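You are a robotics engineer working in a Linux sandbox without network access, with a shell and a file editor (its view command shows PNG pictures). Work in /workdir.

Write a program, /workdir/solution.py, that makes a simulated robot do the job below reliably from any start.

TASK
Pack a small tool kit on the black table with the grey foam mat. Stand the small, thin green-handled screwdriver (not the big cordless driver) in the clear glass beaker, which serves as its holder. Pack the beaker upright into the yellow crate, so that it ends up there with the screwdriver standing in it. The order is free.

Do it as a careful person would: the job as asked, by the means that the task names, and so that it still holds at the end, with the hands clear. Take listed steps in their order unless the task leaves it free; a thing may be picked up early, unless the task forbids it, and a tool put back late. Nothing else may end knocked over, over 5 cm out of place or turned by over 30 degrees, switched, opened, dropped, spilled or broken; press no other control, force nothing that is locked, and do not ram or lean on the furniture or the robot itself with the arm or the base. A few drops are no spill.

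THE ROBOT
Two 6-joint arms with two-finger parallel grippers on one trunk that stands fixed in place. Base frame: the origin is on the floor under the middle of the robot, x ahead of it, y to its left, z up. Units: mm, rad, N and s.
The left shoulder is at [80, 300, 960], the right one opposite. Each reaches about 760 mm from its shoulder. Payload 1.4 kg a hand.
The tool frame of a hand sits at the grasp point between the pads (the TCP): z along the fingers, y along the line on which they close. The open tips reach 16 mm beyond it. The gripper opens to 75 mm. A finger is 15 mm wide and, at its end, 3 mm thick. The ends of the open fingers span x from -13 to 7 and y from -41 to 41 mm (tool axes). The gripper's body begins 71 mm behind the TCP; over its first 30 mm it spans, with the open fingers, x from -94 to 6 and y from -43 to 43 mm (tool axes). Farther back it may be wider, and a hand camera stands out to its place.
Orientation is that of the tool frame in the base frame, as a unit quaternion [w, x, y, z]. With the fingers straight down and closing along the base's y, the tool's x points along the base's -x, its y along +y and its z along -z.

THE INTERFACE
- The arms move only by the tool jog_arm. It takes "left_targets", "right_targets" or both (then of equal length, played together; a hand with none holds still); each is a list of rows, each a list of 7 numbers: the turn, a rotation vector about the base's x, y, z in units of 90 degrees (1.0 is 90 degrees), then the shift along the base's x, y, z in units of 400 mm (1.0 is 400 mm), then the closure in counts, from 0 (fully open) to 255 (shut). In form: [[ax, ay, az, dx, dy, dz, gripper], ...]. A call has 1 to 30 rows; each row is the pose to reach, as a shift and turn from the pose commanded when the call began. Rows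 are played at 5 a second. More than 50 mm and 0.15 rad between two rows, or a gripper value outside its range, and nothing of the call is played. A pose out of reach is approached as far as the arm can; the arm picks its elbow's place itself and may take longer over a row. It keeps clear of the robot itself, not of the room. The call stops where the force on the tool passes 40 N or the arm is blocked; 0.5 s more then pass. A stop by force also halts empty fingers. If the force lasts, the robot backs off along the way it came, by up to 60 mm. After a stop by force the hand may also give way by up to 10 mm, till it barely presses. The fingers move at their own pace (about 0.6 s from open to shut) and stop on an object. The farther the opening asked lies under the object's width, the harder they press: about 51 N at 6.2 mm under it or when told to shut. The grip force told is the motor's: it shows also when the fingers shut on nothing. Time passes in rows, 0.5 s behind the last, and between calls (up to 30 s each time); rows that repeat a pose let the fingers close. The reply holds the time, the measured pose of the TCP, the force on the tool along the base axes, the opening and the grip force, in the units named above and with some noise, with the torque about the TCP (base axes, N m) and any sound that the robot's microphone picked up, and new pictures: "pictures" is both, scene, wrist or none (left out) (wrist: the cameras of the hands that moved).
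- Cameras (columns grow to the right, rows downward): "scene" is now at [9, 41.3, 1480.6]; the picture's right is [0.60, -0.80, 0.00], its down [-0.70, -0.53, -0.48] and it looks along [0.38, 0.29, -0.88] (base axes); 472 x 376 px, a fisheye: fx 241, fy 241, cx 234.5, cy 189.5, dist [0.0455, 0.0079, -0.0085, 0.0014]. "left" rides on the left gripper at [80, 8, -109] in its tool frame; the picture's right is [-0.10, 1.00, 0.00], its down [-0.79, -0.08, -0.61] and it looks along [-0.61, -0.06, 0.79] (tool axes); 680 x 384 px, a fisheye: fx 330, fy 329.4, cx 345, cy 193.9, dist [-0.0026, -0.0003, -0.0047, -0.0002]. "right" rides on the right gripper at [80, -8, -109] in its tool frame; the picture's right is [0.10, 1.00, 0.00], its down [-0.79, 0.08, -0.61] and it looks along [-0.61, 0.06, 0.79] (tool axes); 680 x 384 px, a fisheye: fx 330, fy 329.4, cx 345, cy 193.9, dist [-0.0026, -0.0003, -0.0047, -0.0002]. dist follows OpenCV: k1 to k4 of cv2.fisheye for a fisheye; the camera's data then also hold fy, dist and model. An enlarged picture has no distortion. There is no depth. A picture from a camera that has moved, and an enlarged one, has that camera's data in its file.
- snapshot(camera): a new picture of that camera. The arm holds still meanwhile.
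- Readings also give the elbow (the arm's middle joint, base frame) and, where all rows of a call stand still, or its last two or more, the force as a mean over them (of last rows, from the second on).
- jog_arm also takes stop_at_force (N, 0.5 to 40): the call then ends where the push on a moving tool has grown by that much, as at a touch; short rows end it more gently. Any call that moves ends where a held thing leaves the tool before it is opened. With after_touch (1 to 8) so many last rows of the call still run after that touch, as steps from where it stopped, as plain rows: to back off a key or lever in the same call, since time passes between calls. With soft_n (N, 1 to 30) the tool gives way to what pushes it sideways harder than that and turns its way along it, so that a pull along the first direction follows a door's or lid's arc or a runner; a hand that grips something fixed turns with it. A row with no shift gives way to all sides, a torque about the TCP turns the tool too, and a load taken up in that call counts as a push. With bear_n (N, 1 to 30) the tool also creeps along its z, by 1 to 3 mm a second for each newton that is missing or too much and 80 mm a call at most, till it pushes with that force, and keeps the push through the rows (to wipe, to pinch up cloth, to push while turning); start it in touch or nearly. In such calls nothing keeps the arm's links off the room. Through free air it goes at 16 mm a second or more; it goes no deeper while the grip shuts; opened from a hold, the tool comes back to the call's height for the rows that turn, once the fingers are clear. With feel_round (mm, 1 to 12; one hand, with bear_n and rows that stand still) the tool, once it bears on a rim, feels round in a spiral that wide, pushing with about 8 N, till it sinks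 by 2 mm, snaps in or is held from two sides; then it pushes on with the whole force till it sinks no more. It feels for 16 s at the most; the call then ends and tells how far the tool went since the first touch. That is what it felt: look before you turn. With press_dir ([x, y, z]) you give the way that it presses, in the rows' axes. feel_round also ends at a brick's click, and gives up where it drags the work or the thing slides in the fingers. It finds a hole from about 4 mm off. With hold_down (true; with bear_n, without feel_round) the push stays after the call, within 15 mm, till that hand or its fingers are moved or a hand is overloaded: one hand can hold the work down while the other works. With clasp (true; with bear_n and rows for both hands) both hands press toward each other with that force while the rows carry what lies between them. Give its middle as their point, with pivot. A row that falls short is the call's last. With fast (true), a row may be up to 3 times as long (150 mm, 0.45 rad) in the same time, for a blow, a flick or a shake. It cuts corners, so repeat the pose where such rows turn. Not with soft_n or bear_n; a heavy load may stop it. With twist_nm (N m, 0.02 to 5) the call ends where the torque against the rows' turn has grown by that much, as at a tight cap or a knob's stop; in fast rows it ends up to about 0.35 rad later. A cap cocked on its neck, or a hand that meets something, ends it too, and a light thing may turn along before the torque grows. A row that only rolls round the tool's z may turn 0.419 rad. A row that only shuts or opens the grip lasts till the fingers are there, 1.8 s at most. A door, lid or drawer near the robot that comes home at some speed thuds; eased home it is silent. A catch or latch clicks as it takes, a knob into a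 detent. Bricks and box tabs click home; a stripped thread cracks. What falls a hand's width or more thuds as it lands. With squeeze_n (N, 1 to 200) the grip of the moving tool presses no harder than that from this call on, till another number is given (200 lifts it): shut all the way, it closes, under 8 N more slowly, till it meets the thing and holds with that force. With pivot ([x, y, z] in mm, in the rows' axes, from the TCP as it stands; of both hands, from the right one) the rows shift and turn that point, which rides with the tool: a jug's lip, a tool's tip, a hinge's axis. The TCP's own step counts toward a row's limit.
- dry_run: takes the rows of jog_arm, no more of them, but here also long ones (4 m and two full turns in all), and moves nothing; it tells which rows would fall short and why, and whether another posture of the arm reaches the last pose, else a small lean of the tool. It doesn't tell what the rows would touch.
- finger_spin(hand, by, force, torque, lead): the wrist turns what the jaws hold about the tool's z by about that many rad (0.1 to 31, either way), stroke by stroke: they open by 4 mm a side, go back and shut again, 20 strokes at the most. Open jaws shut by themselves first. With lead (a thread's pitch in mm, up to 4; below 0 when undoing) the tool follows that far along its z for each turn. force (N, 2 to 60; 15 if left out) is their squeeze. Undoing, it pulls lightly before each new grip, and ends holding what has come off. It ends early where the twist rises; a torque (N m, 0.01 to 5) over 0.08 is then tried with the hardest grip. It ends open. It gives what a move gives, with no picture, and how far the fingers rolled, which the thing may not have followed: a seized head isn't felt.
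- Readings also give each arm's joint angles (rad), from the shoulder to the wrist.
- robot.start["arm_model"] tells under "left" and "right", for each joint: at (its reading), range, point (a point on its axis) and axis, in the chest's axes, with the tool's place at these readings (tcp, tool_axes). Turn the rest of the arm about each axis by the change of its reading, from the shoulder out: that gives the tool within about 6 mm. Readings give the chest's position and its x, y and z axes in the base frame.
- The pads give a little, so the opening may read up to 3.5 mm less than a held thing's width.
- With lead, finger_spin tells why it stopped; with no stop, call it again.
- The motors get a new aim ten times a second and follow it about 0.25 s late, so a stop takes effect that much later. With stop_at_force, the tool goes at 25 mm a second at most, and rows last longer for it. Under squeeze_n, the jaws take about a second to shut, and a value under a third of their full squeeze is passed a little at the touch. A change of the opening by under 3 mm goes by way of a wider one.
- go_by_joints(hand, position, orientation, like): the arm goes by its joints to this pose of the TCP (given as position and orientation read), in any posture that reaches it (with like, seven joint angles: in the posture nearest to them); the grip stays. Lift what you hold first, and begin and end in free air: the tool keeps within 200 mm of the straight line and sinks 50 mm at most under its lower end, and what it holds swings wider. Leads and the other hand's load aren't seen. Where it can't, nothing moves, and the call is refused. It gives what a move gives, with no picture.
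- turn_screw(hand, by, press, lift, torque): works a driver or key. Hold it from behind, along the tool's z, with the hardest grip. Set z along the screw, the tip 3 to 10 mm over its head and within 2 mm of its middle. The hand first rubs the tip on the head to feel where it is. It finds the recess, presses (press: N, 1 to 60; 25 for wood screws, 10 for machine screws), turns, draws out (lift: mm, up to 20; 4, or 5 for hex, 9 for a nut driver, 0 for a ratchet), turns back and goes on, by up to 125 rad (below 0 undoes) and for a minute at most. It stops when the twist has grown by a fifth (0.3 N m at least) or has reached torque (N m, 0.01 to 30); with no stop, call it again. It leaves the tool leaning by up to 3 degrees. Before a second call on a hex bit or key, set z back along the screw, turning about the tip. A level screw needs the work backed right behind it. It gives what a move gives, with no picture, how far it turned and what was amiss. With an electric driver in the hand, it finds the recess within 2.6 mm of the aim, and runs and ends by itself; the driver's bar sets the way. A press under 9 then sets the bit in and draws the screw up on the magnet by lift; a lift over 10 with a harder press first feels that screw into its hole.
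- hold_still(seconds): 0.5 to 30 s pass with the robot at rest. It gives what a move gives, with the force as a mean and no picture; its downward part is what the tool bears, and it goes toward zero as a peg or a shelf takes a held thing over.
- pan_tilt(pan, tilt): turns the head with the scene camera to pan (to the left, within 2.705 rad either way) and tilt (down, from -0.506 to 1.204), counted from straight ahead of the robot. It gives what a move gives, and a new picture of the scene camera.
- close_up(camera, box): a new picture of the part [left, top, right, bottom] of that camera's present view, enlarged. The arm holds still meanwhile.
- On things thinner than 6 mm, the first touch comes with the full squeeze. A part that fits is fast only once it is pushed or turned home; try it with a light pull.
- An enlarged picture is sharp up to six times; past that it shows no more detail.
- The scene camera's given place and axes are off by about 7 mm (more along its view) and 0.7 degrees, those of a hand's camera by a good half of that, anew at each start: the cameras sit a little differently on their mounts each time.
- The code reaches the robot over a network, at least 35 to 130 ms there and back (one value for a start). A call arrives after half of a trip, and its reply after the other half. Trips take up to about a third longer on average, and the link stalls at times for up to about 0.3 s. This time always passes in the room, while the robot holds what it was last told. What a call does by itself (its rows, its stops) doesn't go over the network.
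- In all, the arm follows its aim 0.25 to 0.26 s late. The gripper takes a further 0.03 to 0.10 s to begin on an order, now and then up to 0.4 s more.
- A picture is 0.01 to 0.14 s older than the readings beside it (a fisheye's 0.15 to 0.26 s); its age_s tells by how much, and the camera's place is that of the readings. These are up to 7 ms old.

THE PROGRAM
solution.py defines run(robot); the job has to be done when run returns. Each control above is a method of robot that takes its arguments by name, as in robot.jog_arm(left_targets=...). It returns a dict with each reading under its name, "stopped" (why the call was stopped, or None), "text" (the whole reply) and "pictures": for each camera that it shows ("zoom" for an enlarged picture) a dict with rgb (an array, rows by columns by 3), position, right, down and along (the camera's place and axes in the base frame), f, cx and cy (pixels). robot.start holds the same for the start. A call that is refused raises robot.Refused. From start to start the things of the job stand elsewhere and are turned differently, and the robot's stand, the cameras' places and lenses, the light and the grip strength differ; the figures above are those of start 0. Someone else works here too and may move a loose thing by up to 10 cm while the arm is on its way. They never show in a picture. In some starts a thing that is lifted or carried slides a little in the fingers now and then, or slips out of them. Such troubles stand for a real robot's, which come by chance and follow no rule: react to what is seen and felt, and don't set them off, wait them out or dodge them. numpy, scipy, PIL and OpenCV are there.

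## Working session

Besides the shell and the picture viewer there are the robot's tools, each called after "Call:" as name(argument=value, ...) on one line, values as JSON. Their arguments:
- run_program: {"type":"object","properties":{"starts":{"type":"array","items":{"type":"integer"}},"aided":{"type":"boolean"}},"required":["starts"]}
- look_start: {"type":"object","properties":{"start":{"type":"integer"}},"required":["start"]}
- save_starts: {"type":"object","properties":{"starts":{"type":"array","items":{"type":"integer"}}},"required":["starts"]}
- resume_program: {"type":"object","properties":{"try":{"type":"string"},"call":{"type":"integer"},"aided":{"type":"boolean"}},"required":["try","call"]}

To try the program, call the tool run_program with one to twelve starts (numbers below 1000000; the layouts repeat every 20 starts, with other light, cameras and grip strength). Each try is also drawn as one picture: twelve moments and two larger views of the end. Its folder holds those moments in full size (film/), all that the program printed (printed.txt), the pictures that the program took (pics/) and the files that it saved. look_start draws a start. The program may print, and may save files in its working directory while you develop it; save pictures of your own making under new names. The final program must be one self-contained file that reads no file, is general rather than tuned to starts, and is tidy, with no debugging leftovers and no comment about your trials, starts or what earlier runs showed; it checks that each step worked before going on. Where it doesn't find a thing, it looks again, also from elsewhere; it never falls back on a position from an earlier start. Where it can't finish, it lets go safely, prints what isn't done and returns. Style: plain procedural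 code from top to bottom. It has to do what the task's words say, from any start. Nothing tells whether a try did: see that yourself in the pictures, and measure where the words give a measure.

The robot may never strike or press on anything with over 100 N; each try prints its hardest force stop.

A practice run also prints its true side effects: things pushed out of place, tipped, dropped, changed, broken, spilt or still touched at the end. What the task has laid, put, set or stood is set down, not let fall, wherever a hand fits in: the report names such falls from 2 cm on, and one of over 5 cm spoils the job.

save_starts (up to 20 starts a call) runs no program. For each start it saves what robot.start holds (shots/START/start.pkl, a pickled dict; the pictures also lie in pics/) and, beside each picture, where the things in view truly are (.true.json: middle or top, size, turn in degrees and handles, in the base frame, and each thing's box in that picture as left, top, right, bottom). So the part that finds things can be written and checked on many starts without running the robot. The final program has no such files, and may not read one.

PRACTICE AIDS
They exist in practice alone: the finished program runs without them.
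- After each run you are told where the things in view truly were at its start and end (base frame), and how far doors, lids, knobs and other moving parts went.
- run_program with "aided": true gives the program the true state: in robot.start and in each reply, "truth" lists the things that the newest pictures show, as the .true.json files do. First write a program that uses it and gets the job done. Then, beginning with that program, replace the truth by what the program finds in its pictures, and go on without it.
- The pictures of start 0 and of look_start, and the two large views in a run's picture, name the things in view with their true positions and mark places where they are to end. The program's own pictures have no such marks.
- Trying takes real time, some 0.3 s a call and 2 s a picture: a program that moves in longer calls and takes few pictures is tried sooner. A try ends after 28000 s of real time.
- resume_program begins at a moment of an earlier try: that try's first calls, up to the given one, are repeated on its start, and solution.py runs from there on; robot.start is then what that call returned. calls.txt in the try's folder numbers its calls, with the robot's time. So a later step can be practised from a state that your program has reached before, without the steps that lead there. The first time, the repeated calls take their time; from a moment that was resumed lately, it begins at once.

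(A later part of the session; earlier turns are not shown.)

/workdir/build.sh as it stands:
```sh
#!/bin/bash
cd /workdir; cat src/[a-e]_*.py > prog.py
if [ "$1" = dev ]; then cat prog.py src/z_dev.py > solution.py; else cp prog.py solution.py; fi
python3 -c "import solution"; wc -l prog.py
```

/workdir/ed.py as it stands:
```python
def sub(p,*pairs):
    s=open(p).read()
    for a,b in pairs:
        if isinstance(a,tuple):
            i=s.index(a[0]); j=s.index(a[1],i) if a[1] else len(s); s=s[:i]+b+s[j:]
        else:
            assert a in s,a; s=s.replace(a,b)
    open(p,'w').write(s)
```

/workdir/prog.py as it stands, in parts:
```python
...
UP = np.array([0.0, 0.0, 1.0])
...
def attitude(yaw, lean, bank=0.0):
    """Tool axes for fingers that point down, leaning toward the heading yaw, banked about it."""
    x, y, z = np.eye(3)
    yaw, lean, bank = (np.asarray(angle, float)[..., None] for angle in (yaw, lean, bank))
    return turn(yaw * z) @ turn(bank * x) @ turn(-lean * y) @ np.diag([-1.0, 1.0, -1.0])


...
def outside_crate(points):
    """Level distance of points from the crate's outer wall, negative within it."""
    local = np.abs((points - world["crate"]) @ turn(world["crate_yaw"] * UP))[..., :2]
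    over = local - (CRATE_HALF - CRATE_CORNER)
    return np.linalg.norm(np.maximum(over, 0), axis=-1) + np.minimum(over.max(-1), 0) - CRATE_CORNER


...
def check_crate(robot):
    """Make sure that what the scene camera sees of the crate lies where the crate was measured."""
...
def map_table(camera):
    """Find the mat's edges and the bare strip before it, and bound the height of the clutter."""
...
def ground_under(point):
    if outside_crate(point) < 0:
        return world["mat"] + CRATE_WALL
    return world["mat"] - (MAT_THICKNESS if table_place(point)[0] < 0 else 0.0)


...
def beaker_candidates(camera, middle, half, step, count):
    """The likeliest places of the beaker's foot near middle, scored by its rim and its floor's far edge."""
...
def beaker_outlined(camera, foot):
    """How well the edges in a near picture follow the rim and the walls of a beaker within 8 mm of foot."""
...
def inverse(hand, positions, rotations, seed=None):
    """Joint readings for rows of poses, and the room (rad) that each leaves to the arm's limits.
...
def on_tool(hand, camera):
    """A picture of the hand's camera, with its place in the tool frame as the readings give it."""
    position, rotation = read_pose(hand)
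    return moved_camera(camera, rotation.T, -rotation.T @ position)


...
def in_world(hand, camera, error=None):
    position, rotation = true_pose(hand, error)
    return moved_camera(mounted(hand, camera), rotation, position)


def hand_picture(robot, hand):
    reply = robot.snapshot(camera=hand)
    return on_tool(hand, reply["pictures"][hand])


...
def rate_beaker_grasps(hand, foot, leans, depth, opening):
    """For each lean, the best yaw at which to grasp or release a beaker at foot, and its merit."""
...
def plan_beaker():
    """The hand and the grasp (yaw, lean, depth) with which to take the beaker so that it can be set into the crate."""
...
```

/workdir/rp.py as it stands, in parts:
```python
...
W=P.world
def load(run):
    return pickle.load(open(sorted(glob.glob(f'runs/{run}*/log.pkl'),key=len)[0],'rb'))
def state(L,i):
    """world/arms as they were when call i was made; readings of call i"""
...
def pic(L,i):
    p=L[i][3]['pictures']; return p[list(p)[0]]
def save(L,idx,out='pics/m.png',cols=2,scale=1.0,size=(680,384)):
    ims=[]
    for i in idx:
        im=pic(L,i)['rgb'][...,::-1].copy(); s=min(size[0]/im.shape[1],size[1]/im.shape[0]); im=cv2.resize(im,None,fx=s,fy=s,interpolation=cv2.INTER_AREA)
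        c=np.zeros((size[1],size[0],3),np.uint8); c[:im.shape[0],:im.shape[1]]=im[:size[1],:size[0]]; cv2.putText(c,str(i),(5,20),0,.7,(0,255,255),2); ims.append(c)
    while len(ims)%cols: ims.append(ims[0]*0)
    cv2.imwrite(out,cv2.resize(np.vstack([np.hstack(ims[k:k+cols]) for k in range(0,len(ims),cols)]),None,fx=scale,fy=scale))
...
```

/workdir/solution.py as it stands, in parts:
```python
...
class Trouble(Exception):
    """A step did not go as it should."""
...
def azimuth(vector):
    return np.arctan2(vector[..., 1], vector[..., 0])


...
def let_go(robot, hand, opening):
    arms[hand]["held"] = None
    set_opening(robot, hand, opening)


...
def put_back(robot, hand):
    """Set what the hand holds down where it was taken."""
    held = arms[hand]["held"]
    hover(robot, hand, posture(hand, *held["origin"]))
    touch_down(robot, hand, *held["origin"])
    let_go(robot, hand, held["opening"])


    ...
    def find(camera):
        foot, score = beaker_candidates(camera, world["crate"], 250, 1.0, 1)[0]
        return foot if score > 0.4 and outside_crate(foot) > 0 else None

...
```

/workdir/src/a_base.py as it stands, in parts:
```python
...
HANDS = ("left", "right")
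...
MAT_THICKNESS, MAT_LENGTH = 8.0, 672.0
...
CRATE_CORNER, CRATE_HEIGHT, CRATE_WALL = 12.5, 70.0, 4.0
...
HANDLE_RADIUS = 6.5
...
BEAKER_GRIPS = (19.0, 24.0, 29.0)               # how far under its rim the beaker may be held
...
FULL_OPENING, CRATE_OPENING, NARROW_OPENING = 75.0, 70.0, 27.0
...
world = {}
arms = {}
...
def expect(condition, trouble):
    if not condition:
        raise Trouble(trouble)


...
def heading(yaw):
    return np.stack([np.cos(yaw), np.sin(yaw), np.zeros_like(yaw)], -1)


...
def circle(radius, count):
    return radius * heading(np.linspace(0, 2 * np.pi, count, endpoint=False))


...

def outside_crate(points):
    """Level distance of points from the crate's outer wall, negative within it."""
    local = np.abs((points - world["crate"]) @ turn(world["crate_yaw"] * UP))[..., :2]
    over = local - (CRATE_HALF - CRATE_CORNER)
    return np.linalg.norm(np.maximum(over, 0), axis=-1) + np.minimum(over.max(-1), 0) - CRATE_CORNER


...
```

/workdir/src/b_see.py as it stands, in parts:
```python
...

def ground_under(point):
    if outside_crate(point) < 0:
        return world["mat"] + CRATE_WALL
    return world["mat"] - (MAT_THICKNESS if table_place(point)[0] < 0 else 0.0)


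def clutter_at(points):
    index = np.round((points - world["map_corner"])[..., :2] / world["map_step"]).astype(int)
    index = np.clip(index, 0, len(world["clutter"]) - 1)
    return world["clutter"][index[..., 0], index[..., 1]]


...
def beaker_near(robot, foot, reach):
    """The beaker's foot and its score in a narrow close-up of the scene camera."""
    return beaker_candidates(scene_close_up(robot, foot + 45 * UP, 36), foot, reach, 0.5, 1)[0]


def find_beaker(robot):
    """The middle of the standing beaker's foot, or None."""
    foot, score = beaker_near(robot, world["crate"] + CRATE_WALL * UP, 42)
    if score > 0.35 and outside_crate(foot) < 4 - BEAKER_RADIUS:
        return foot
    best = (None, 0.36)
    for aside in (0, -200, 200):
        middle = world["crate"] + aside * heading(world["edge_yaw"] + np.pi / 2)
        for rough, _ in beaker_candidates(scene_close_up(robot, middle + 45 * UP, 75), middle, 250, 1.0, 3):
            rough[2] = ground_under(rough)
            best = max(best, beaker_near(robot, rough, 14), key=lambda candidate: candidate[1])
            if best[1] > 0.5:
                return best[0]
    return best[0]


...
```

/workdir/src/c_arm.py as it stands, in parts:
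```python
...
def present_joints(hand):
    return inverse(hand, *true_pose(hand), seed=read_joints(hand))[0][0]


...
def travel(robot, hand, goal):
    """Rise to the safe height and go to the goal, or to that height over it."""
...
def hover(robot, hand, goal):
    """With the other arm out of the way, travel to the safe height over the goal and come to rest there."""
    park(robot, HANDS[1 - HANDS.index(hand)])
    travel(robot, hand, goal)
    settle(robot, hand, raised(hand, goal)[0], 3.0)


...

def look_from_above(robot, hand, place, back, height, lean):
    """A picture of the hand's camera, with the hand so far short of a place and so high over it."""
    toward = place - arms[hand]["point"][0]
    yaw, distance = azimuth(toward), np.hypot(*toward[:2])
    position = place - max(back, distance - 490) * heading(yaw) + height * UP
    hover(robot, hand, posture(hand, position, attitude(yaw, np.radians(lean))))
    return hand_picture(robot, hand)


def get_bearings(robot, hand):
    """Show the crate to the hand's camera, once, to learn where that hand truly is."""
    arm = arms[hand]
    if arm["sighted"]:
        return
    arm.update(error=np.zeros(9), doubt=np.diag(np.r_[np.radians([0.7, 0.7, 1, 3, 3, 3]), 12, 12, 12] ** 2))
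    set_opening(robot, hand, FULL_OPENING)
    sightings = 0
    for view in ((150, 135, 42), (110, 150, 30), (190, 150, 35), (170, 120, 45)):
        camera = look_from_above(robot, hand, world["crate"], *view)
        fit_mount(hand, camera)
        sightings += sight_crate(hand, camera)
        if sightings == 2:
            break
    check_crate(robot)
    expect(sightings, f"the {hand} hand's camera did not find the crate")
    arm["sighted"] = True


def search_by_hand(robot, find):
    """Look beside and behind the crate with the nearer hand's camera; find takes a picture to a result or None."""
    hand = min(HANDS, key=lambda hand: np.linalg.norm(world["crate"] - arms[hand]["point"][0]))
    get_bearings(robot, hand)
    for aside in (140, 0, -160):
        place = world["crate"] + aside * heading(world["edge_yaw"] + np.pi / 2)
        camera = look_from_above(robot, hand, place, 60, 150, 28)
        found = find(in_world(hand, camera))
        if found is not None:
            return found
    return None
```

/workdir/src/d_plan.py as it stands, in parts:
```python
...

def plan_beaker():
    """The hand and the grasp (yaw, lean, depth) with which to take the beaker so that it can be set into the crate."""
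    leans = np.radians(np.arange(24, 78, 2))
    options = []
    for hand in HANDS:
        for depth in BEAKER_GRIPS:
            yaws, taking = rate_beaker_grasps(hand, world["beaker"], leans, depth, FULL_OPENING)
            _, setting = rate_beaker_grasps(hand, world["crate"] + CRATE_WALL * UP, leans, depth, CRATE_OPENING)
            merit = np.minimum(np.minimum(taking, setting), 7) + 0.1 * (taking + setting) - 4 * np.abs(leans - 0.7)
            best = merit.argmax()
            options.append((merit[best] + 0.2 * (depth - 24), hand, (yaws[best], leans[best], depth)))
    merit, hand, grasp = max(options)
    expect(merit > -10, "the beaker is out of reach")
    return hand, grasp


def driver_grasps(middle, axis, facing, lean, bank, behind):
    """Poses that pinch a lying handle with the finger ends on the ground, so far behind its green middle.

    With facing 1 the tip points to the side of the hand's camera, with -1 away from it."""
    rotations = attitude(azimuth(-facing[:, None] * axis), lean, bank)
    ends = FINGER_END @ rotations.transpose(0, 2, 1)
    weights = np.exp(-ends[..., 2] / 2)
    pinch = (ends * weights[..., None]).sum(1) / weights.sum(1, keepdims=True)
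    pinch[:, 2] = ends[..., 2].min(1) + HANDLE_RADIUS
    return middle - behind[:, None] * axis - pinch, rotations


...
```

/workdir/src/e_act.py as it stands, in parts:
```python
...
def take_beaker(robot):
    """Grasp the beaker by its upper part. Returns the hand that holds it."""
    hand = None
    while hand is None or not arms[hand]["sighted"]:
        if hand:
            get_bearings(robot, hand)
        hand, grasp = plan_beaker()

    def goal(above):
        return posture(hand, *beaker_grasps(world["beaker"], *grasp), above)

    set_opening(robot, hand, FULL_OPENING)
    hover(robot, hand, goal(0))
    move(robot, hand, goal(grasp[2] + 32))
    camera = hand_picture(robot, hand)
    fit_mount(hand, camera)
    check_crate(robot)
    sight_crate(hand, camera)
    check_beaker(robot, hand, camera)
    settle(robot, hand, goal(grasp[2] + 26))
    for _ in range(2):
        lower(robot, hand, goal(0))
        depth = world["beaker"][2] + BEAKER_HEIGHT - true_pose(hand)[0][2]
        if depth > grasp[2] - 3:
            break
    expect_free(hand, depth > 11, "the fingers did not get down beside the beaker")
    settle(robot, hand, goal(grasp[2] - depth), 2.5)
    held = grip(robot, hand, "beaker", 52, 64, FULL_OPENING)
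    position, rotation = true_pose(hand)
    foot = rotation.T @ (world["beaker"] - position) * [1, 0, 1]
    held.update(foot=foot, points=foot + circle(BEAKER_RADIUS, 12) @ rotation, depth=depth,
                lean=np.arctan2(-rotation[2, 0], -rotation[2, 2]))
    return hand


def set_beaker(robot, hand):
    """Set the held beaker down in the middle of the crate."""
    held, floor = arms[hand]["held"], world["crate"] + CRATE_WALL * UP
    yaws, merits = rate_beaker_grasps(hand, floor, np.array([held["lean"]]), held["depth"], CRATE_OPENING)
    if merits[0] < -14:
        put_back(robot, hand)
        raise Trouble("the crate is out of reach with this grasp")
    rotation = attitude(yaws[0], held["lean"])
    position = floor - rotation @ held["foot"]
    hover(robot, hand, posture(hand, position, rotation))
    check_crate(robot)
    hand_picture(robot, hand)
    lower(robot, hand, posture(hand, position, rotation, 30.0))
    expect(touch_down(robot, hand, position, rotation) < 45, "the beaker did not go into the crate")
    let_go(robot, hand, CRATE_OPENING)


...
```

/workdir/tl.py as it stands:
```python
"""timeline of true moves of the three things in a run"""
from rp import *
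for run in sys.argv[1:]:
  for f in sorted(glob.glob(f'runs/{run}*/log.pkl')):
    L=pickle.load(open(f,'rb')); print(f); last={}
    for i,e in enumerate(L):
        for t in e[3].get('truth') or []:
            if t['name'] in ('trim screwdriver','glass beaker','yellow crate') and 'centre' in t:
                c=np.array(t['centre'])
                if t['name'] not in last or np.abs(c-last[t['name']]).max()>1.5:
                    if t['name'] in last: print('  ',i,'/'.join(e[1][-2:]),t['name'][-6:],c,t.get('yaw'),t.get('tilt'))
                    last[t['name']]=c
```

```bash
cd /workdir && python3 - <<'E'
from ed import sub
sub('src/e_act.py',("    check_crate(robot)\n    hand_picture(robot, hand)\n","    check_crate(robot)\n"))
E
./build.sh dev; cat > mv.py <<'E'
from rp import *
for f in sorted(glob.glob('runs/0[1-9]*_*')):
    L=load(f[5:]); last={}
    for i,e in enumerate(L):
        if e[5] and any(e[5][h].get('held') for h in P.HANDS): last={}; continue
        for t in e[3].get('truth') or []:
            if t['name'] in ('trim screwdriver','glass beaker','yellow crate') and 'centre' in t:
                c=np.array(t['centre'])
                if t['name'] in last and np.abs(c-last[t['name']]).max()>15 and 'let_go' not in e[1]: print(f[5:],i,'/'.join(e[1][1:]),t['name'][-6:],last[t['name']],c,round(np.linalg.norm(c-last[t['name']])))
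                last[t['name']]=c
E
python3 mv.py; cat > cov.py <<'E'
from rp import *
from prog import *
import sys
from multiprocessing import Pool
L=load(sys.argv[1])
i=max(i for i,e in enumerate(L) if 'take_beaker' in e[1] and 'get_bearings' not in e[1])
state(L,i); j=max(j for j in range(i) if L[j][0]=='close_up' and L[j][1][-1]=='work'); map_table(pic(L,j))
off=W['crate']-np.array(next(t for t in L[0][3]['truth'] if t['name']=='yellow crate' and 'centre' in t)['centre'])
c0=W['crate']-off
def one(p):
    W['beaker']=np.array([p[0]+off[0],p[1]+off[1],W['mat']]); W['beaker'][2]=ground_under(W['beaker'])
    if outside_crate(W['beaker'])<32: return '     .    '
    try: h,g=plan_beaker()
    except Trouble: return '    XX    '
    a=rate_beaker_grasps(h,W['beaker'],np.array([g[1]]),g[2],75)[1]; b=rate_beaker_grasps(h,W['crate']+4*UP,np.array([g[1]]),g[2],70)[1]
    return f"{h[0]}{np.degrees(g[1]):2.0f}{a[0]:3.0f}{b[0]:3.0f} "
xs=np.arange(500,750,30); ys=c0[1]+np.arange(-220,-20,20)
with Pool(8) as p: r=p.map(one,[(x,y) for x in xs for y in ys])
print('    ',''.join(f'{y:10.0f}' for y in ys))
for k,x in enumerate(xs): print(x,' ',''.join(r[k*len(ys):(k+1)*len(ys)]))
E
nproc; export OMP_NUM_THREADS=1; python3 cov.py 012_start16; python3 cov.py 012_start17
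```

```text
1268 prog.py
010_start11 19 take_beaker/travel beaker [619. -20. 925.] [692. -47. 926.] 78
010_start5 27 take_beaker/travel beaker [631. -13. 925.] [591. -39. 926.] 48
010_start8 27 take_beaker/travel beaker [605. -20. 925.] [604. -56. 926.] 36
011_start10 21 take_beaker/hover/travel beaker [597. -30. 925.] [620. -50. 926.] 30
011_start14 21 take_beaker/hover/travel beaker [590. -34. 925.] [656. -32. 926.] 66
011_start15 21 take_beaker/hover/travel beaker [583.  37. 925.] [624.   1. 926.] 55
012_start105 19 take_beaker/hover/travel beaker [631. -13. 925.] [595. -49. 926.] 51
012_start106 19 take_beaker/hover/travel beaker [609. -31. 925.] [593. -57. 926.] 31
012_start109 19 take_beaker/hover/travel beaker [614.  36. 925.] [653.  -6. 926.] 57
012_start19 19 take_beaker/hover/travel beaker [596. -21. 925.] [637. -50. 926.] 50
2
           -110       -90       -70       -50       -30       -10        10        30        50        70
500   l42 14  7 l40 14  8 l40 14  8 l40 14  8 l40 14  8 l40 14  8 l40 14  8 l40 14  8 l40 14  8 l40 14  8 
530   l48 14  8 l42  8  7 l42 14  7 l40 14  8 l40 14  8 l40 13  8 l40 12  8      .         .         .    
560   l52 11  7 l50 14  7 l48 14  8 l44 14  6 l44 11  6 l50  6 10      .         .         .         .    
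590   l60 14  7 l56 13  9 l52 11  7 l50 13  7 l48  7 11 r62  7  3      .         .         .         .    
620   l66  5  4 l62 12  6 l60 14  7 l58 14  8 l64  7  6 r62  5  3      .         .         .         .    
650   r62 13  3 r62 13  3 r62 13  3 l64  9  6 r62 14  3 r62  3  3      .         .         .         .    
680   r62 13  3 r62 13  3 r62 13  3 r62 13  3 r62 14  3 r62  5  3 l66  2  4      .         .         .    
710   r62  4  3 r62  4  3 r62  5  3 r62  3  3 r64  3  2 r68  1  2 r70 -4 -0 l68 -3  3 l68  1  3 l66  0  4 
740   r66 -3  1     XX        XX        XX        XX        XX        XX        XX        XX        XX    
            -60       -40       -20         0        20        40        60        80       100       120
500   l40 13  7 l40 14  7 l40 14  7 l40 14  7 l40 14  7 l40 14  7 l40 14  7 l40 14  7 l40 14  7 l40 14  7 
530   l40 13  7 l40 14  7 l40 14  7 l40 14  7 l40 14  7 l40 13  7 l40 13  7      .         .         .    
560   l44 14  6 l42 14  7 l40 14  7 l40 14  7 l40 13  7 l42 10 12      .         .         .         .    
590   l50 14  7 l48 14  8 l44 11  6 l42 13  7 l42  9 10 l44  3 12      .         .         .         .    
620   l56 12  9 l52  9  7 l50 10  7 l50 14  7 l52  7  7 l48  0  6      .         .         .         .    
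650   l62 10  6 l60 12  7 l58 14  8 l56 14  9 l58  7  8 l64  3  6      .         .         .         .    
680       XX    l68  0  3 l64  6  6 l62 10  6 l64  6  6 l64  8  6 l62 11  6      .         .         .    
710       XX        XX        XX        XX    l68 -4  3 l68  1  3 l64  8  6 l62  8  6 l62  6  6 l60  1  4 
740       XX        XX        XX        XX        XX        XX        XX    l70 -6  1 l68 -1  3 l66  2  4 
```

```bash
cd /workdir && python3 - <<'E'
from ed import sub
sub('src/d_plan.py',
 (("def plan_beaker(","def driver_grasps"),'''def plan_carry(floor):
    """The merit, hand and grasp (yaw, lean, depth) with which to take the beaker and set it on that floor."""
    leans = np.radians(np.arange(24, 78, 2))
    options = []
    for hand in HANDS:
        for depth in BEAKER_GRIPS:
            yaws, taking = rate_beaker_grasps(hand, world["beaker"], leans, depth, FULL_OPENING)
            _, setting = rate_beaker_grasps(hand, floor, leans, depth, CRATE_OPENING)
            merit = np.minimum(np.minimum(taking, setting), 7) + 0.1 * (taking + setting) - 4 * np.abs(leans - 0.7)
            best = merit.argmax()
            options.append((merit[best] + 0.2 * (depth - 24), hand, (yaws[best], leans[best], depth)))
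    return max(options)


def plan_beaker():
    """The hand and the grasp for the beaker, and a spot on the mat for it if no one grasp takes it to the crate."""
    merit, hand, grasp = plan_carry(crate_floor())
    spot = None
    if merit < -8:
        spots = from_table_place(45.0, np.arange(*world["sides"], 10.0))
        way = np.linalg.norm(spots - world["beaker"], axis=1) + 1.1 * np.linalg.norm(spots - world["crate"], axis=1)
        crowding = clutter_at(spots[:, None] + circle(28, 8)).max(1) + 50 * (outside_crate(spots) < 65)
        spot = spots[np.argmin(way + 20 * crowding)]
        merit, hand, grasp = plan_carry(spot)
        expect(merit > -10 and np.linalg.norm(spot - world["beaker"]) > 25, "the beaker is out of reach")
    return hand, grasp, spot


'''),
 ('''    middle = world["edge"] + along[:, None] * heading(world["edge_yaw"] + np.pi / 2) \\
        + inward[:, None] * heading(world["edge_yaw"]) + (HANDLE_RADIUS - MAT_THICKNESS) * UP
''','''    middle = from_table_place(inward, along) + (HANDLE_RADIUS - MAT_THICKNESS) * UP
'''))
sub('src/b_see.py',
 ("def ground_under(",'''def from_table_place(inward, along):
    return world["edge"] + np.multiply.outer(inward, heading(world["edge_yaw"])) \\
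        + np.multiply.outer(along, heading(world["edge_yaw"] + np.pi / 2))


def ground_under('''),
 ('beaker_near(robot, world["crate"] + CRATE_WALL * UP, 42)','beaker_near(robot, crate_floor(), 42)'))
sub('src/a_base.py',("def outside_crate(",'''def crate_floor():
    return world["crate"] + CRATE_WALL * UP


def outside_crate('''))
sub('src/e_act.py',
 ("hand, grasp = plan_beaker()","hand, grasp, spot = plan_beaker()"),
 ("depth=depth,\n","depth=depth, spot=spot,\n"),
 ('''    """Set the held beaker down in the middle of the crate."""
    held, floor = arms[hand]["held"], world["crate"] + CRATE_WALL * UP
''','''    """Set the held beaker down in the middle of the crate, or on its spot on the way there."""
    held = arms[hand]["held"]
    floor = crate_floor() if held["spot"] is None else held["spot"]
'''),
 ('"the beaker did not go into the crate"','"the beaker did not get down to its place"'))
E
cat > inj1.py <<'E'

# fault injection: first scene searches fail, first carry plan fails
def _once(name, result, times=1):
    g = globals()[name]; n = [0]
    def f(*a, **k):
        n[0] += 1
        return result if n[0] <= times else g(*a, **k)
    globals()[name] = f
_once('find_beaker', None); _once('find_driver', None, 2)
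_pc = plan_carry
def plan_carry(floor):
    if outside_crate(floor) < 0 and not any('set_beaker' in t for t in TRACE): return -100, None, None
    return _pc(floor)
E
./build.sh dev; cat inj1.py >> solution.py
```

```text
1289 prog.py
```

Call:
run_program(starts=[204,217,218], aided=true)

```text
start 204: the program ran to its end; ended at 259 s after 165 calls; force stops 0; side effects: none; picture: runs/013_start204/film.png
truly, at the start (base frame, mm): trim screwdriver middle [661.0, 225.0, 894.0], turned 164.0 degrees; glass beaker middle [644.0, -43.0, 925.0], turned -8.0 degrees; yellow crate top [610.0, 110.0, 892.0], turned 180.0 degrees; red tag middle [504.0, -170.0, 881.0], its own corners [[546.0, -145.0, 880.0], [461.0, -145.0, 880.0], [461.0, -195.0, 880.0], [546.0, -195.0, 880.0]], 100% lying open; square sensor board middle [570.0, 290.0, 890.0], turned 180.0 degrees; video transmitter board middle [622.0, 281.0, 890.0], turned -100.0 degrees; cordless driver middle [589.0, -168.0, 908.0], turned 4.0 degrees; yellow crate middle [610.0, 110.0, 923.0], turned 180.0 degrees; medium heat sink middle [706.0, 275.0, 892.0], turned 165.0 degrees; driver chuck middle [650.0, -111.0, 908.0], turned to 0.0 degrees (shut 0.0, open 360.0); foam insert middle [634.0, 527.0, 910.0], turned -168.0 degrees; open foam box middle [206.0, 578.0, 926.0], turned -179.0 degrees; large motor middle [739.0, -208.0, 919.0], turned -150.0 degrees; tied wire coil middle [775.0, 323.0, 894.0], turned -100.0 degrees; hardware bag middle [772.0, 228.0, 897.0], turned -177.0 degrees; long camera bracket middle [738.0, 133.0, 901.0], turned -130.0 degrees
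truly, at the end (base frame, mm): trim screwdriver middle [619.0, 102.0, 943.0], turned 151.0 degrees; glass beaker middle [609.0, 107.0, 930.0], turned 47.0 degrees; open foam box middle [206.0, 578.0, 926.0], turned -179.0 degrees; open sleeve box middle [85.0, 557.0, 924.0], turned -148.0 degrees; red tag middle [504.0, -170.0, 881.0], its own corners [[546.0, -145.0, 880.0], [461.0, -145.0, 880.0], [461.0, -195.0, 880.0], [546.0, -195.0, 880.0]], 100% lying open; square sensor board middle [570.0, 290.0, 890.0], turned 180.0 degrees; cordless driver middle [589.0, -168.0, 908.0], turned 4.0 degrees; video transmitter board middle [622.0, 281.0, 890.0], turned -100.0 degrees
truly, parts that move: driver chuck turns from 0 (shut) to 360 (open) degrees: 0 at the start, 0 to 0 on the way, -0 at the end; driver trigger slides from 0 (shut) to 6 (open) mm: -0 at the start, -0 to -0 on the way, -0 at the end
Trouble: no upright beaker was found.
Trouble: the beaker slipped out of the fingers.
Trouble: the screwdriver was not found.
Done: the beaker is upright in the crate, and the screwdriver stands in it.

start 217: the program ran to its end; ended at 231 s after 147 calls; force stops 0; side effects: none; picture: runs/013_start217/film.png
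truly, at the start (base frame, mm): trim screwdriver middle [661.0, 275.0, 894.0], turned 164.0 degrees; glass beaker middle [633.0, 10.0, 925.0], turned -176.0 degrees; yellow crate top [610.0, 160.0, 892.0], turned 180.0 degrees; square sensor board middle [570.0, 340.0, 890.0], turned 180.0 degrees; red tag middle [504.0, -120.0, 881.0], its own corners [[546.0, -95.0, 880.0], [461.0, -95.0, 880.0], [461.0, -145.0, 880.0], [546.0, -145.0, 880.0]], 100% lying open; video transmitter board middle [622.0, 331.0, 890.0], turned -100.0 degrees; yellow crate middle [610.0, 160.0, 923.0], turned 180.0 degrees; cordless driver middle [589.0, -118.0, 908.0], turned 4.0 degrees; medium heat sink middle [706.0, 325.0, 892.0], turned 165.0 degrees; driver chuck middle [650.0, -61.0, 908.0], turned to 0.0 degrees (shut 0.0, open 360.0); long camera bracket middle [738.0, 183.0, 901.0], turned -130.0 degrees; foam insert middle [634.0, 577.0, 910.0], turned -168.0 degrees; large motor middle [739.0, -158.0, 919.0], turned -150.0 degrees; long heat sink middle [696.0, 80.0, 892.0], turned -120.0 degrees; hardware bag middle [772.0, 278.0, 897.0], turned -177.0 degrees; open foam box middle [206.0, 628.0, 926.0], turned -179.0 degrees
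truly, at the end (base frame, mm): trim screwdriver middle [612.0, 158.0, 939.0], turned 167.0 degrees; glass beaker middle [611.0, 157.0, 930.0], turned 179.0 degrees; open foam box middle [206.0, 628.0, 926.0], turned -179.0 degrees; open sleeve box middle [85.0, 607.0, 924.0], turned -148.0 degrees; red tag middle [504.0, -120.0, 881.0], its own corners [[546.0, -95.0, 880.0], [461.0, -95.0, 880.0], [461.0, -145.0, 880.0], [546.0, -145.0, 880.0]], 100% lying open; square sensor board middle [570.0, 340.0, 890.0], turned 180.0 degrees; video transmitter board middle [622.0, 331.0, 890.0], turned -100.0 degrees; cordless driver middle [589.0, -118.0, 908.0], turned 4.0 degrees; yellow crate middle [610.0, 160.0, 923.0], turned 180.0 degrees
truly, parts that move: driver chuck turns from 0 (shut) to 360 (open) degrees: 0 at the start, 0 to 0 on the way, -0 at the end; driver trigger slides from 0 (shut) to 6 (open) mm: -0 at the start, -0 to -0 on the way, -0 at the end
Trouble: no upright beaker was found.
Trouble: the screwdriver was not found.
Done: the beaker is upright in the crate, and the screwdriver stands in it.

start 218: the program ran to its end; ended at 35 s after 36 calls; force stops 0; side effects: none; picture: runs/013_start218/film.png
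truly, at the start (base frame, mm): trim screwdriver middle [343.0, 591.0, 894.0], turned -151.0 degrees; glass beaker middle [462.0, 354.0, 925.0], turned 145.0 degrees; square sensor board middle [234.0, 573.0, 890.0], turned -135.0 degrees; video transmitter board middle [277.0, 604.0, 890.0], turned -55.0 degrees; yellow crate middle [382.0, 470.0, 923.0], turned 33.0 degrees; foam insert middle [111.0, 785.0, 910.0], turned -123.0 degrees; tied wire coil middle [355.0, 741.0, 894.0], turned -55.0 degrees; hardware bag middle [420.0, 672.0, 897.0], turned -132.0 degrees; long camera bracket middle [463.0, 581.0, 901.0], turned -85.0 degrees; short camera bracket middle [419.0, 759.0, 901.0], turned -95.0 degrees; tiny camera bracket middle [391.0, 790.0, 901.0], turned -135.0 degrees; long heat sink middle [506.0, 478.0, 892.0], turned -75.0 degrees; power board middle [221.0, 891.0, 923.0], turned -115.0 degrees; grey foam mat middle [532.0, 576.0, 884.0], turned -135.0 degrees; hardware bag middle [377.0, 842.0, 897.0], turned -135.0 degrees; open foam box middle [-228.0, 519.0, 926.0], turned -134.0 degrees
truly, at the end (base frame, mm): trim screwdriver middle [343.0, 591.0, 894.0], turned -151.0 degrees; glass beaker middle [462.0, 354.0, 925.0], turned 145.0 degrees; yellow crate top [382.0, 470.0, 892.0], turned 33.0 degrees; yellow crate middle [382.0, 470.0, 923.0], turned 33.0 degrees; medium heat sink middle [341.0, 658.0, 892.0], turned -150.0 degrees; foam insert middle [111.0, 785.0, 910.0], turned -123.0 degrees; open foam box middle [-228.0, 519.0, 926.0], turned -134.0 degrees; tied wire coil middle [355.0, 741.0, 894.0], turned -55.0 degrees; long camera bracket middle [463.0, 581.0, 901.0], turned -85.0 degrees; hardware bag middle [420.0, 672.0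, 897.0], turned -132.0 degrees; short heat sink middle [493.0, 548.0, 892.0], turned -125.0 degrees; long heat sink middle [506.0, 478.0, 892.0], turned -75.0 degrees; open sleeve box middle [-298.0, 419.0, 924.0], turned -103.0 degrees; short camera bracket middle [419.0, 759.0, 901.0], turned -95.0 degrees; tiny camera bracket middle [391.0, 790.0, 901.0], turned -135.0 degrees
truly, parts that move: driver chuck turns from 0 (shut) to 360 (open) degrees: 0 at the start, 0 to 0 on the way, 0 at the end; driver trigger slides from 0 (shut) to 6 (open) mm: -0 at the start, -0 to -0 on the way, -0 at the end
Trouble: the beaker is out of reach.
Trouble: the beaker is out of reach.
Trouble: the beaker is out of reach.
Trouble: the beaker is out of reach.
Not done: the beaker was not seen upright in the crate, and the screwdriver was not seen standing in the beaker.
```

```bash
cd /workdir && python3 tl.py 013_start204 | head -14; cat > s1.py <<'E'
from rp import *
from prog import *
ims=[]
for run in ('013_start204','013_start217','013_start218'):
    L=load(run)
    for i,e in enumerate(L):
        if e[0]=='snapshot' and e[1][-1]=='search_by_hand':
            state(L,i); h=e[2]['camera']; cam=in_world(h,on_tool(h,pic(L,i)))
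            T={t['name']:np.array(t['centre']) for t in L[0][3]['truth'] if 'centre' in t}
            off=W['crate']-T['yellow crate']; off[2]=W['mat']-888
            if not W['packed']:
                foot=T['glass beaker']+off; foot[2]=W['mat']
                c=beaker_candidates(cam,W['crate'],250,1.0,1)[0]; n=beaker_candidates(cam,foot,12,1.0,1)[0]
                print(run,i,'best',c[0]-foot,round(c[1],2),'near',n[0]-foot,round(n[1],2),'outlined',round(beaker_outlined(cam,foot),2))
            if run=='013_start204': ims.append(i)
    if run=='013_start204': save(L,ims)
E
python3 s1.py
```

```text
runs/013_start204/log.pkl
   43 hover/travel beaker [641. -46. 988.] -6.0 16
   44 hover/travel beaker [ 640.  -46. 1011.] -7.0 18
   45 hover/travel beaker [ 586.  -39. 1018.] -4.0 20
   47 work/set_beaker beaker [587. -37. 949.] -3.0 14
   48 set_beaker/touch_down beaker [594. -34. 928.] -2.0 5
   51 set_beaker/let_go beaker [597. -32. 926.] -2.0 0
   68 work/take_beaker beaker [599. -31. 926.] -1.0 0
   69 hover/travel beaker [600. -44. 926.] 1.0 0
   86 hover/travel beaker [ 597.  -42. 1014.] 1.0 8
   87 hover/travel beaker [ 594.  -40. 1037.] 2.0 10
   88 hover/travel beaker [ 603.  106. 1050.] 44.0 12
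   89 hover/settle beaker [ 604.  108. 1047.] 45.0 12
   91 work/set_beaker beaker [609. 107. 971.] 45.0 5
013_start204 17 best [119. 356.   0.] 0.26 near [ 6. -8.  0.] 0.1 outlined 0.49
013_start204 19 best [125. 358.   0.] 0.16 near [1. 7. 0.] -0.02 outlined 0.33
013_start204 21 best [ 79. 339.   0.] 0.18 near [ 3. 11.  0.] -0.02 outlined 0.5
013_start217 16 best [ 62. 341.   0.] 0.2 near [ 8. -3.  0.] -0.01 outlined 0.57
013_start217 18 best [135. 359.   0.] 0.18 near [2. 9. 0.] -0.05 outlined 0.63
013_start217 20 best [141. 187.   0.] 0.12 near [1. 0. 0.] 0.09 outlined 0.61
013_start218 16 best [1. 2. 0.] 0.14 near [1. 2. 0.] 0.14 outlined 0.48
013_start218 18 best [0. 0. 0.] 0.35 near [0. 0. 0.] 0.41 outlined 0.63
013_start218 20 best [-1.  0.  0.] 0.57 near [-1. -1.  0.] 0.6 outlined 0.75
```

View /workdir/pics/m.png

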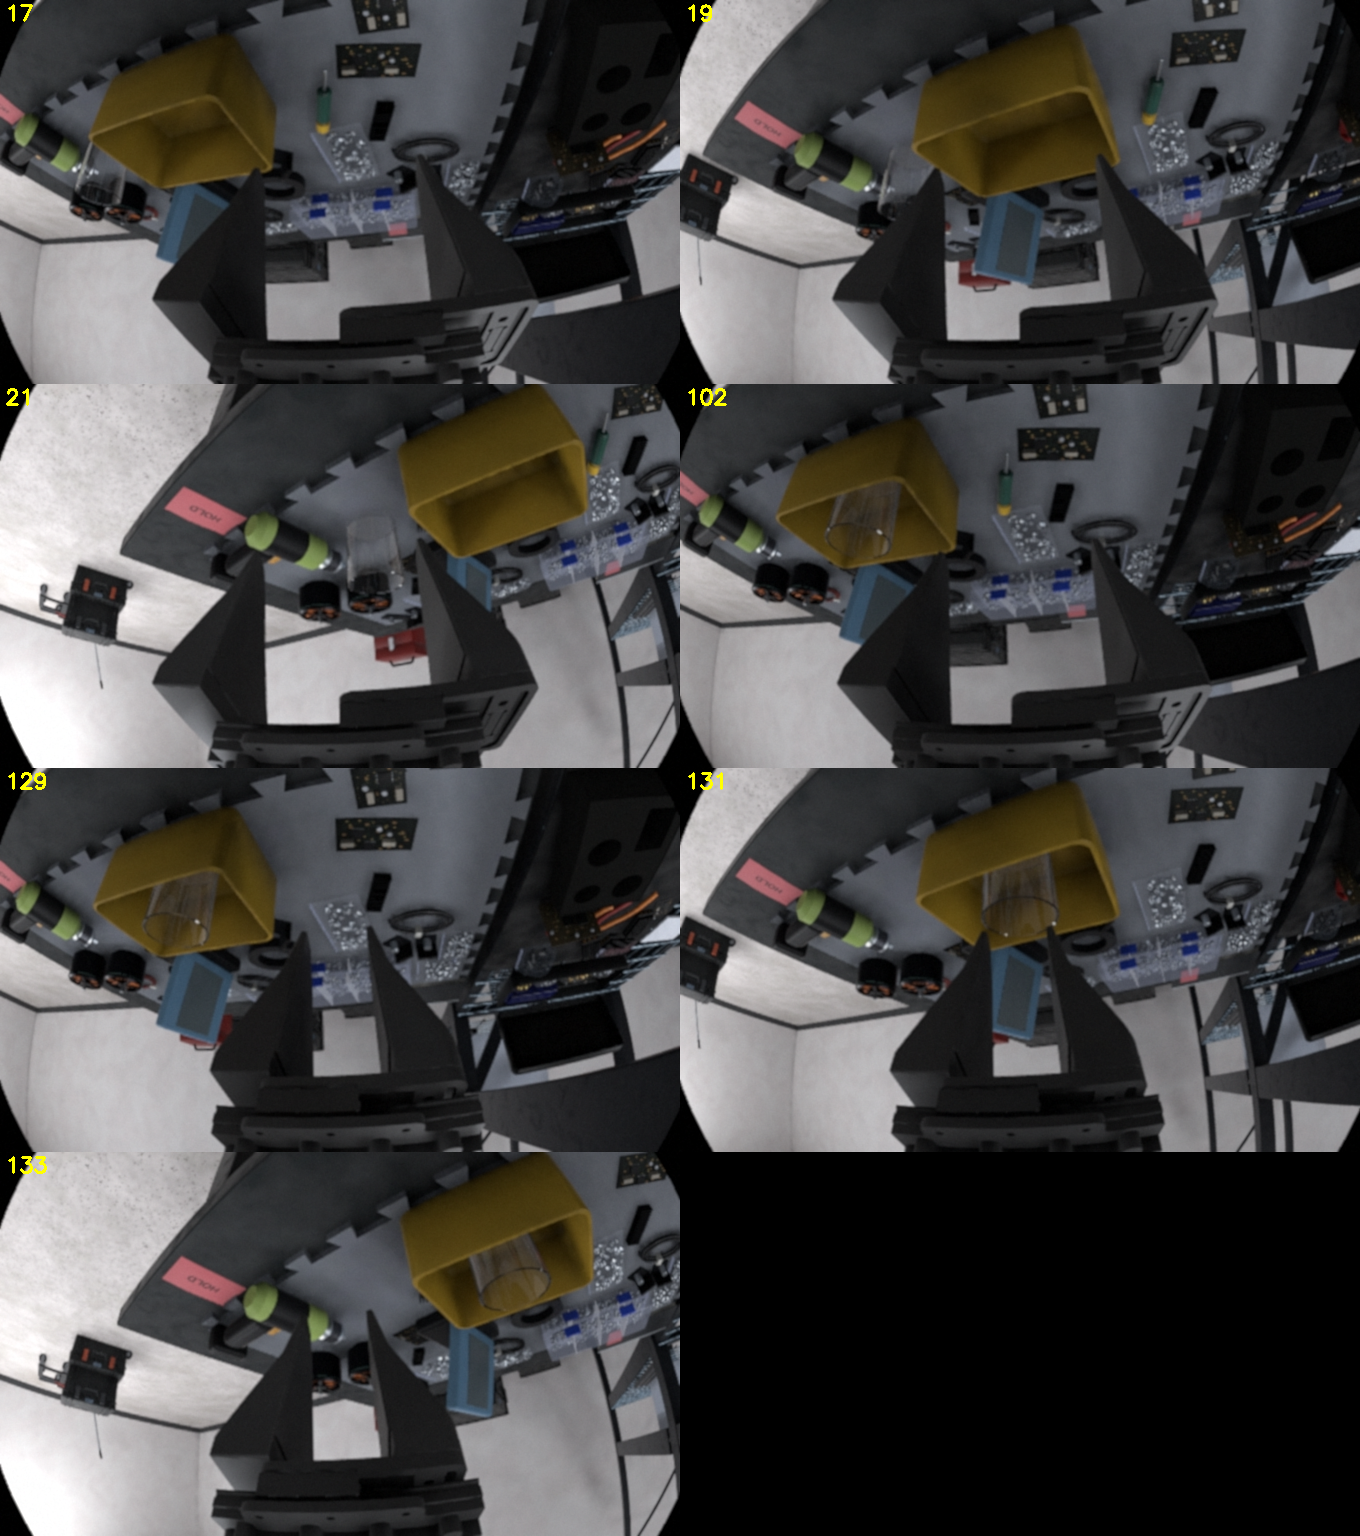

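```bash
cd /workdir && python3 - <<'E'
from rp import *
from prog import *
L=load('013_start204'); state(L,17)
for h in (130,150,180):
  for lean in (0,5,10,15):
    s=f'{h} {lean}: '
    for d in (360,400,420,440,460,490):
        p=arms['left']['point'][0]*[1,1,0]+[d,0,888+h]
        s+=f" {d}:{inverse('left',p,attitude(0.,np.radians(lean)))[1][0]:.2f}"
    print(s)
E
```

```text
130 0:  360:-22.80 400:-34.97 420:-43.47 440:-51.04 460:-59.02 490:-72.17
130 5:  360:-8.60 400:-20.70 420:-27.61 440:-35.10 460:-44.05 490:-57.74
130 10:  360:0.05 400:-6.44 420:-13.38 440:-20.94 460:-29.14 490:-54.34
130 15:  360:0.19 400:0.09 420:0.01 440:-6.83 460:-15.17 490:-29.31
150 0:  360:-33.15 400:-44.52 420:-51.05 440:-58.13 460:-67.53 490:-80.36
150 5:  360:-18.95 400:-30.26 420:-36.80 440:-45.18 460:-52.94 490:-65.88
150 10:  360:-4.73 400:-15.99 420:-22.57 440:-29.78 460:-37.64 490:-61.69
150 15:  360:0.09 400:-1.74 420:-8.36 440:-15.66 460:-23.66 490:-37.35
180 0:  360:-49.02 400:-59.29 420:-65.30 440:-71.89 460:-79.08 490:-93.16
180 5:  360:-34.81 400:-45.03 420:-51.06 440:-59.43 460:-66.92 490:-78.65
180 10:  360:-20.59 400:-30.77 420:-36.83 440:-43.55 460:-52.12 490:-72.94
180 15:  360:-6.35 400:-16.51 420:-22.62 440:-29.43 460:-36.95 490:-50.02
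```

```bash
cd /workdir && python3 - <<'E'
from ed import sub
sub('src/c_arm.py',
 (("def look_from_above(","def get_bearings"),'''def look_from_above(robot, hand, place, back, height, least_lean):
    """A picture of the hand's camera, with the hand so far short of a place and so high over it."""
    toward = place - arms[hand]["point"][0]
    yaw, distance = azimuth(toward), np.hypot(*toward[:2])
    position = place - max(back, distance - 490) * heading(yaw) + height * UP
    leans = np.radians(np.arange(least_lean, 70, 3))
    joints, room = inverse(hand, np.tile(position, (len(leans), 1)), attitude(yaw, leans))
    expect(room.max() > 0.03, f"a viewpoint is out of the {hand} arm's reach")
    hover(robot, hand, joints[np.argmax(room > 0.03)])
    return hand_picture(robot, hand)


'''),
 (("def search_by_hand(",None),'''def search_by_hand(robot, find):
    """Look round the crate with the hands' cameras; find takes a picture to a result or None."""
    distances = {hand: np.linalg.norm(world["crate"] - arms[hand]["point"][0]) for hand in HANDS}
    for hand in sorted([hand for hand in HANDS if distances[hand] < 750], key=distances.get):
        get_bearings(robot, hand)
        for back, aside in ((60, 120), (60, 0), (60, -150), (220, -150), (220, 0), (220, 120)):
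            place = world["crate"] + aside * heading(world["edge_yaw"] + np.pi / 2)
            found = find(in_world(hand, look_from_above(robot, hand, place, back, 140, 10)))
            if found is not None:
                return found
    return None
'''))
E
cat > inj2.py <<'E'

# fault injection
def _once(name, result, times=1):
    g = globals()[name]; n = [0]
    def f(*a, **k):
        n[0] += 1
        return result if n[0] <= times else g(*a, **k)
    globals()[name] = f
_once('find_beaker', None); _once('find_driver', None, 2)
_sb, _id, _n = set_beaker, insert_driver, [0, 0]
def set_beaker(robot, hand):
    _n[0] += 1
    if _n[0] > 1: return _sb(robot, hand)
    travel(robot, hand, present_joints(hand) + [0.15, 0, 0, 0, 0, 0]); put_back(robot, hand); raise Trouble('injected put back')
def insert_driver(robot, hand):
    _n[1] += 1
    if _n[1] > 2: return _id(robot, hand)
    if _n[1] == 1:
        travel(robot, hand, present_joints(hand) + [-0.15, 0, 0, 0, 0, 0]); put_back(robot, hand); raise Trouble('injected put back 2')
    travel(robot, hand, present_joints(hand)); let_go(robot, hand, 27.0); raise Trouble('injected drop')
E
./build.sh dev; cat inj2.py >> solution.py
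```

```text
1292 prog.py
```

Call:
run_program(starts=[224,237,238], aided=true)

```text
start 224: the program ran to its end; ended at 389 s after 250 calls; force stops 0; side effects: none; picture: runs/014_start224/film.png
truly, at the start (base frame, mm): trim screwdriver middle [661.0, 225.0, 894.0], turned 164.0 degrees; glass beaker middle [644.0, -43.0, 925.0], turned -8.0 degrees; yellow crate top [610.0, 110.0, 892.0], turned 180.0 degrees; red tag middle [504.0, -170.0, 881.0], its own corners [[546.0, -145.0, 880.0], [461.0, -145.0, 880.0], [461.0, -195.0, 880.0], [546.0, -195.0, 880.0]], 100% lying open; square sensor board middle [570.0, 290.0, 890.0], turned 180.0 degrees; video transmitter board middle [622.0, 281.0, 890.0], turned -100.0 degrees; cordless driver middle [589.0, -168.0, 908.0], turned 4.0 degrees; yellow crate middle [610.0, 110.0, 923.0], turned 180.0 degrees; medium heat sink middle [706.0, 275.0, 892.0], turned 165.0 degrees; driver chuck middle [650.0, -111.0, 908.0], turned to 0.0 degrees (shut 0.0, open 360.0); foam insert middle [634.0, 527.0, 910.0], turned -168.0 degrees; open foam box middle [206.0, 578.0, 926.0], turned -179.0 degrees; large motor middle [739.0, -208.0, 919.0], turned -150.0 degrees; tied wire coil middle [775.0, 323.0, 894.0], turned -100.0 degrees; hardware bag middle [772.0, 228.0, 897.0], turned -177.0 degrees; long camera bracket middle [738.0, 133.0, 901.0], turned -130.0 degrees
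truly, at the end (base frame, mm): trim screwdriver middle [608.0, 76.0, 943.0], turned 161.0 degrees; glass beaker middle [597.0, 82.0, 930.0], turned 25.0 degrees; yellow crate top [610.0, 110.0, 892.0], turned 180.0 degrees; open foam box middle [206.0, 578.0, 926.0], turned -179.0 degrees; open sleeve box middle [85.0, 557.0, 924.0], turned -148.0 degrees; red tag middle [504.0, -170.0, 881.0], its own corners [[546.0, -145.0, 880.0], [461.0, -145.0, 880.0], [461.0, -195.0, 880.0], [546.0, -195.0, 880.0]], 100% lying open; square sensor board middle [570.0, 290.0, 890.0], turned 180.0 degrees; cordless driver middle [589.0, -168.0, 908.0], turned 4.0 degrees; video transmitter board middle [622.0, 281.0, 890.0], turned -100.0 degrees
truly, parts that move: driver chuck turns from 0 (shut) to 360 (open) degrees: 0 at the start, 0 to 0 on the way, -0 at the end; driver trigger slides from 0 (shut) to 6 (open) mm: -0 at the start, -0 to -0 on the way, -0 at the end
Trouble: no upright beaker was found.
Trouble: injected put back.
Trouble: the left arm was stopped in row 1 (left hand): the held thing left the tool; the commanded pose is now the measured one.
Trouble: injected put back 2.
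Trouble: injected drop.
Done: the beaker is upright in the crate, and the screwdriver stands in it.

start 237: the program ran to its end; ended at 343 s after 226 calls; force stops 0; side effects: none; picture: runs/014_start237/film.png
truly, at the start (base frame, mm): trim screwdriver middle [661.0, 275.0, 894.0], turned 164.0 degrees; glass beaker middle [633.0, 10.0, 925.0], turned -176.0 degrees; yellow crate top [610.0, 160.0, 892.0], turned 180.0 degrees; square sensor board middle [570.0, 340.0, 890.0], turned 180.0 degrees; red tag middle [504.0, -120.0, 881.0], its own corners [[546.0, -95.0, 880.0], [461.0, -95.0, 880.0], [461.0, -145.0, 880.0], [546.0, -145.0, 880.0]], 100% lying open; video transmitter board middle [622.0, 331.0, 890.0], turned -100.0 degrees; yellow crate middle [610.0, 160.0, 923.0], turned 180.0 degrees; cordless driver middle [589.0, -118.0, 908.0], turned 4.0 degrees; medium heat sink middle [706.0, 325.0, 892.0], turned 165.0 degrees; driver chuck middle [650.0, -61.0, 908.0], turned to 0.0 degrees (shut 0.0, open 360.0); foam insert middle [634.0, 577.0, 910.0], turned -168.0 degrees; long camera bracket middle [738.0, 183.0, 901.0], turned -130.0 degrees; large motor middle [739.0, -158.0, 919.0], turned -150.0 degrees; long heat sink middle [696.0, 80.0, 892.0], turned -120.0 degrees; hardware bag middle [772.0, 278.0, 897.0], turned -177.0 degrees; open foam box middle [206.0, 628.0, 926.0], turned -179.0 degrees
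truly, at the end (base frame, mm): trim screwdriver middle [618.0, 153.0, 943.0], turned 168.0 degrees; glass beaker middle [608.0, 159.0, 930.0], turned -155.0 degrees; open foam box middle [206.0, 628.0, 926.0], turned -179.0 degrees; open sleeve box middle [85.0, 607.0, 924.0], turned -148.0 degrees; red tag middle [504.0, -120.0, 881.0], its own corners [[546.0, -95.0, 880.0], [461.0, -95.0, 880.0], [461.0, -145.0, 880.0], [546.0, -145.0, 880.0]], 100% lying open; square sensor board middle [570.0, 340.0, 890.0], turned 180.0 degrees; cordless driver middle [589.0, -118.0, 908.0], turned 4.0 degrees; video transmitter board middle [622.0, 331.0, 890.0], turned -100.0 degrees; yellow crate middle [610.0, 160.0, 923.0], turned -180.0 degrees
truly, parts that move: driver chuck turns from 0 (shut) to 360 (open) degrees: 0 at the start, 0 to 0 on the way, -0 at the end; driver trigger slides from 0 (shut) to 6 (open) mm: -0 at the start, -0 to -0 on the way, -0 at the end
Trouble: no upright beaker was found.
Trouble: injected put back.
Trouble: injected put back 2.
Trouble: injected drop.
Done: the beaker is upright in the crate, and the screwdriver stands in it.

start 238: the program ran to its end; ended at 308 s after 192 calls; force stops 0; side effects: none; picture: runs/014_start238/film.png
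truly, at the start (base frame, mm): trim screwdriver middle [343.0, 591.0, 894.0], turned -151.0 degrees; glass beaker middle [462.0, 354.0, 925.0], turned 145.0 degrees; square sensor board middle [234.0, 573.0, 890.0], turned -135.0 degrees; video transmitter board middle [277.0, 604.0, 890.0], turned -55.0 degrees; medium heat sink middle [341.0, 658.0, 892.0], turned -150.0 degrees; yellow crate middle [382.0, 470.0, 923.0], turned 33.0 degrees; foam insert middle [111.0, 785.0, 910.0], turned -123.0 degrees; tied wire coil middle [355.0, 741.0, 894.0], turned -55.0 degrees; hardware bag middle [420.0, 672.0, 897.0], turned -132.0 degrees; long camera bracket middle [463.0, 581.0, 901.0], turned -85.0 degrees; short heat sink middle [493.0, 548.0, 892.0], turned -125.0 degrees; short camera bracket middle [419.0, 759.0, 901.0], turned -95.0 degrees; tiny camera bracket middle [391.0, 790.0, 901.0], turned -135.0 degrees; long heat sink middle [506.0, 478.0, 892.0], turned -75.0 degrees; power board middle [221.0, 891.0, 923.0], turned -115.0 degrees; grey foam mat middle [532.0, 576.0, 884.0], turned -135.0 degrees
truly, at the end (base frame, mm): trim screwdriver middle [389.0, 349.0, 889.0], turned -138.0 degrees; glass beaker middle [390.0, 474.0, 930.0], turned 134.0 degrees; yellow crate top [382.0, 470.0, 892.0], turned 33.0 degrees; square sensor board middle [234.0, 573.0, 890.0], turned -135.0 degrees; video transmitter board middle [277.0, 604.0, 890.0], turned -55.0 degrees; yellow crate middle [382.0, 470.0, 923.0], turned 33.0 degrees; medium heat sink middle [341.0, 658.0, 892.0], turned -150.0 degrees; foam insert middle [111.0, 785.0, 910.0], turned -123.0 degrees; open foam box middle [-228.0, 519.0, 926.0], turned -134.0 degrees; tied wire coil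 middle [355.0, 741.0, 894.0], turned -55.0 degrees; long camera bracket middle [463.0, 581.0, 901.0], turned -85.0 degrees; hardware bag middle [420.0, 672.0, 897.0], turned -132.0 degrees; short heat sink middle [493.0, 548.0, 892.0], turned -125.0 degrees; long heat sink middle [506.0, 478.0, 892.0], turned -75.0 degrees; open sleeve box middle [-298.0, 419.0, 924.0], turned -103.0 degrees; short camera bracket middle [419.0, 759.0, 901.0], turned -95.0 degrees
truly, parts that move: driver chuck turns from 0 (shut) to 360 (open) degrees: 0 at the start, 0 to 0 on the way, -0 at the end; driver trigger slides from 0 (shut) to 6 (open) mm: -0 at the start, -0 to -0 on the way, -0 at the end
Trouble: injected put back.
Trouble: the screwdriver is out of reach.
Trouble: injected put back 2.
Trouble: injected drop.
Trouble: the screwdriver was moved.
Trouble: the screwdriver was moved.
Trouble: the screwdriver was moved.
Trouble: the screwdriver was moved.
Not done: the screwdriver was not seen standing in the beaker.
```

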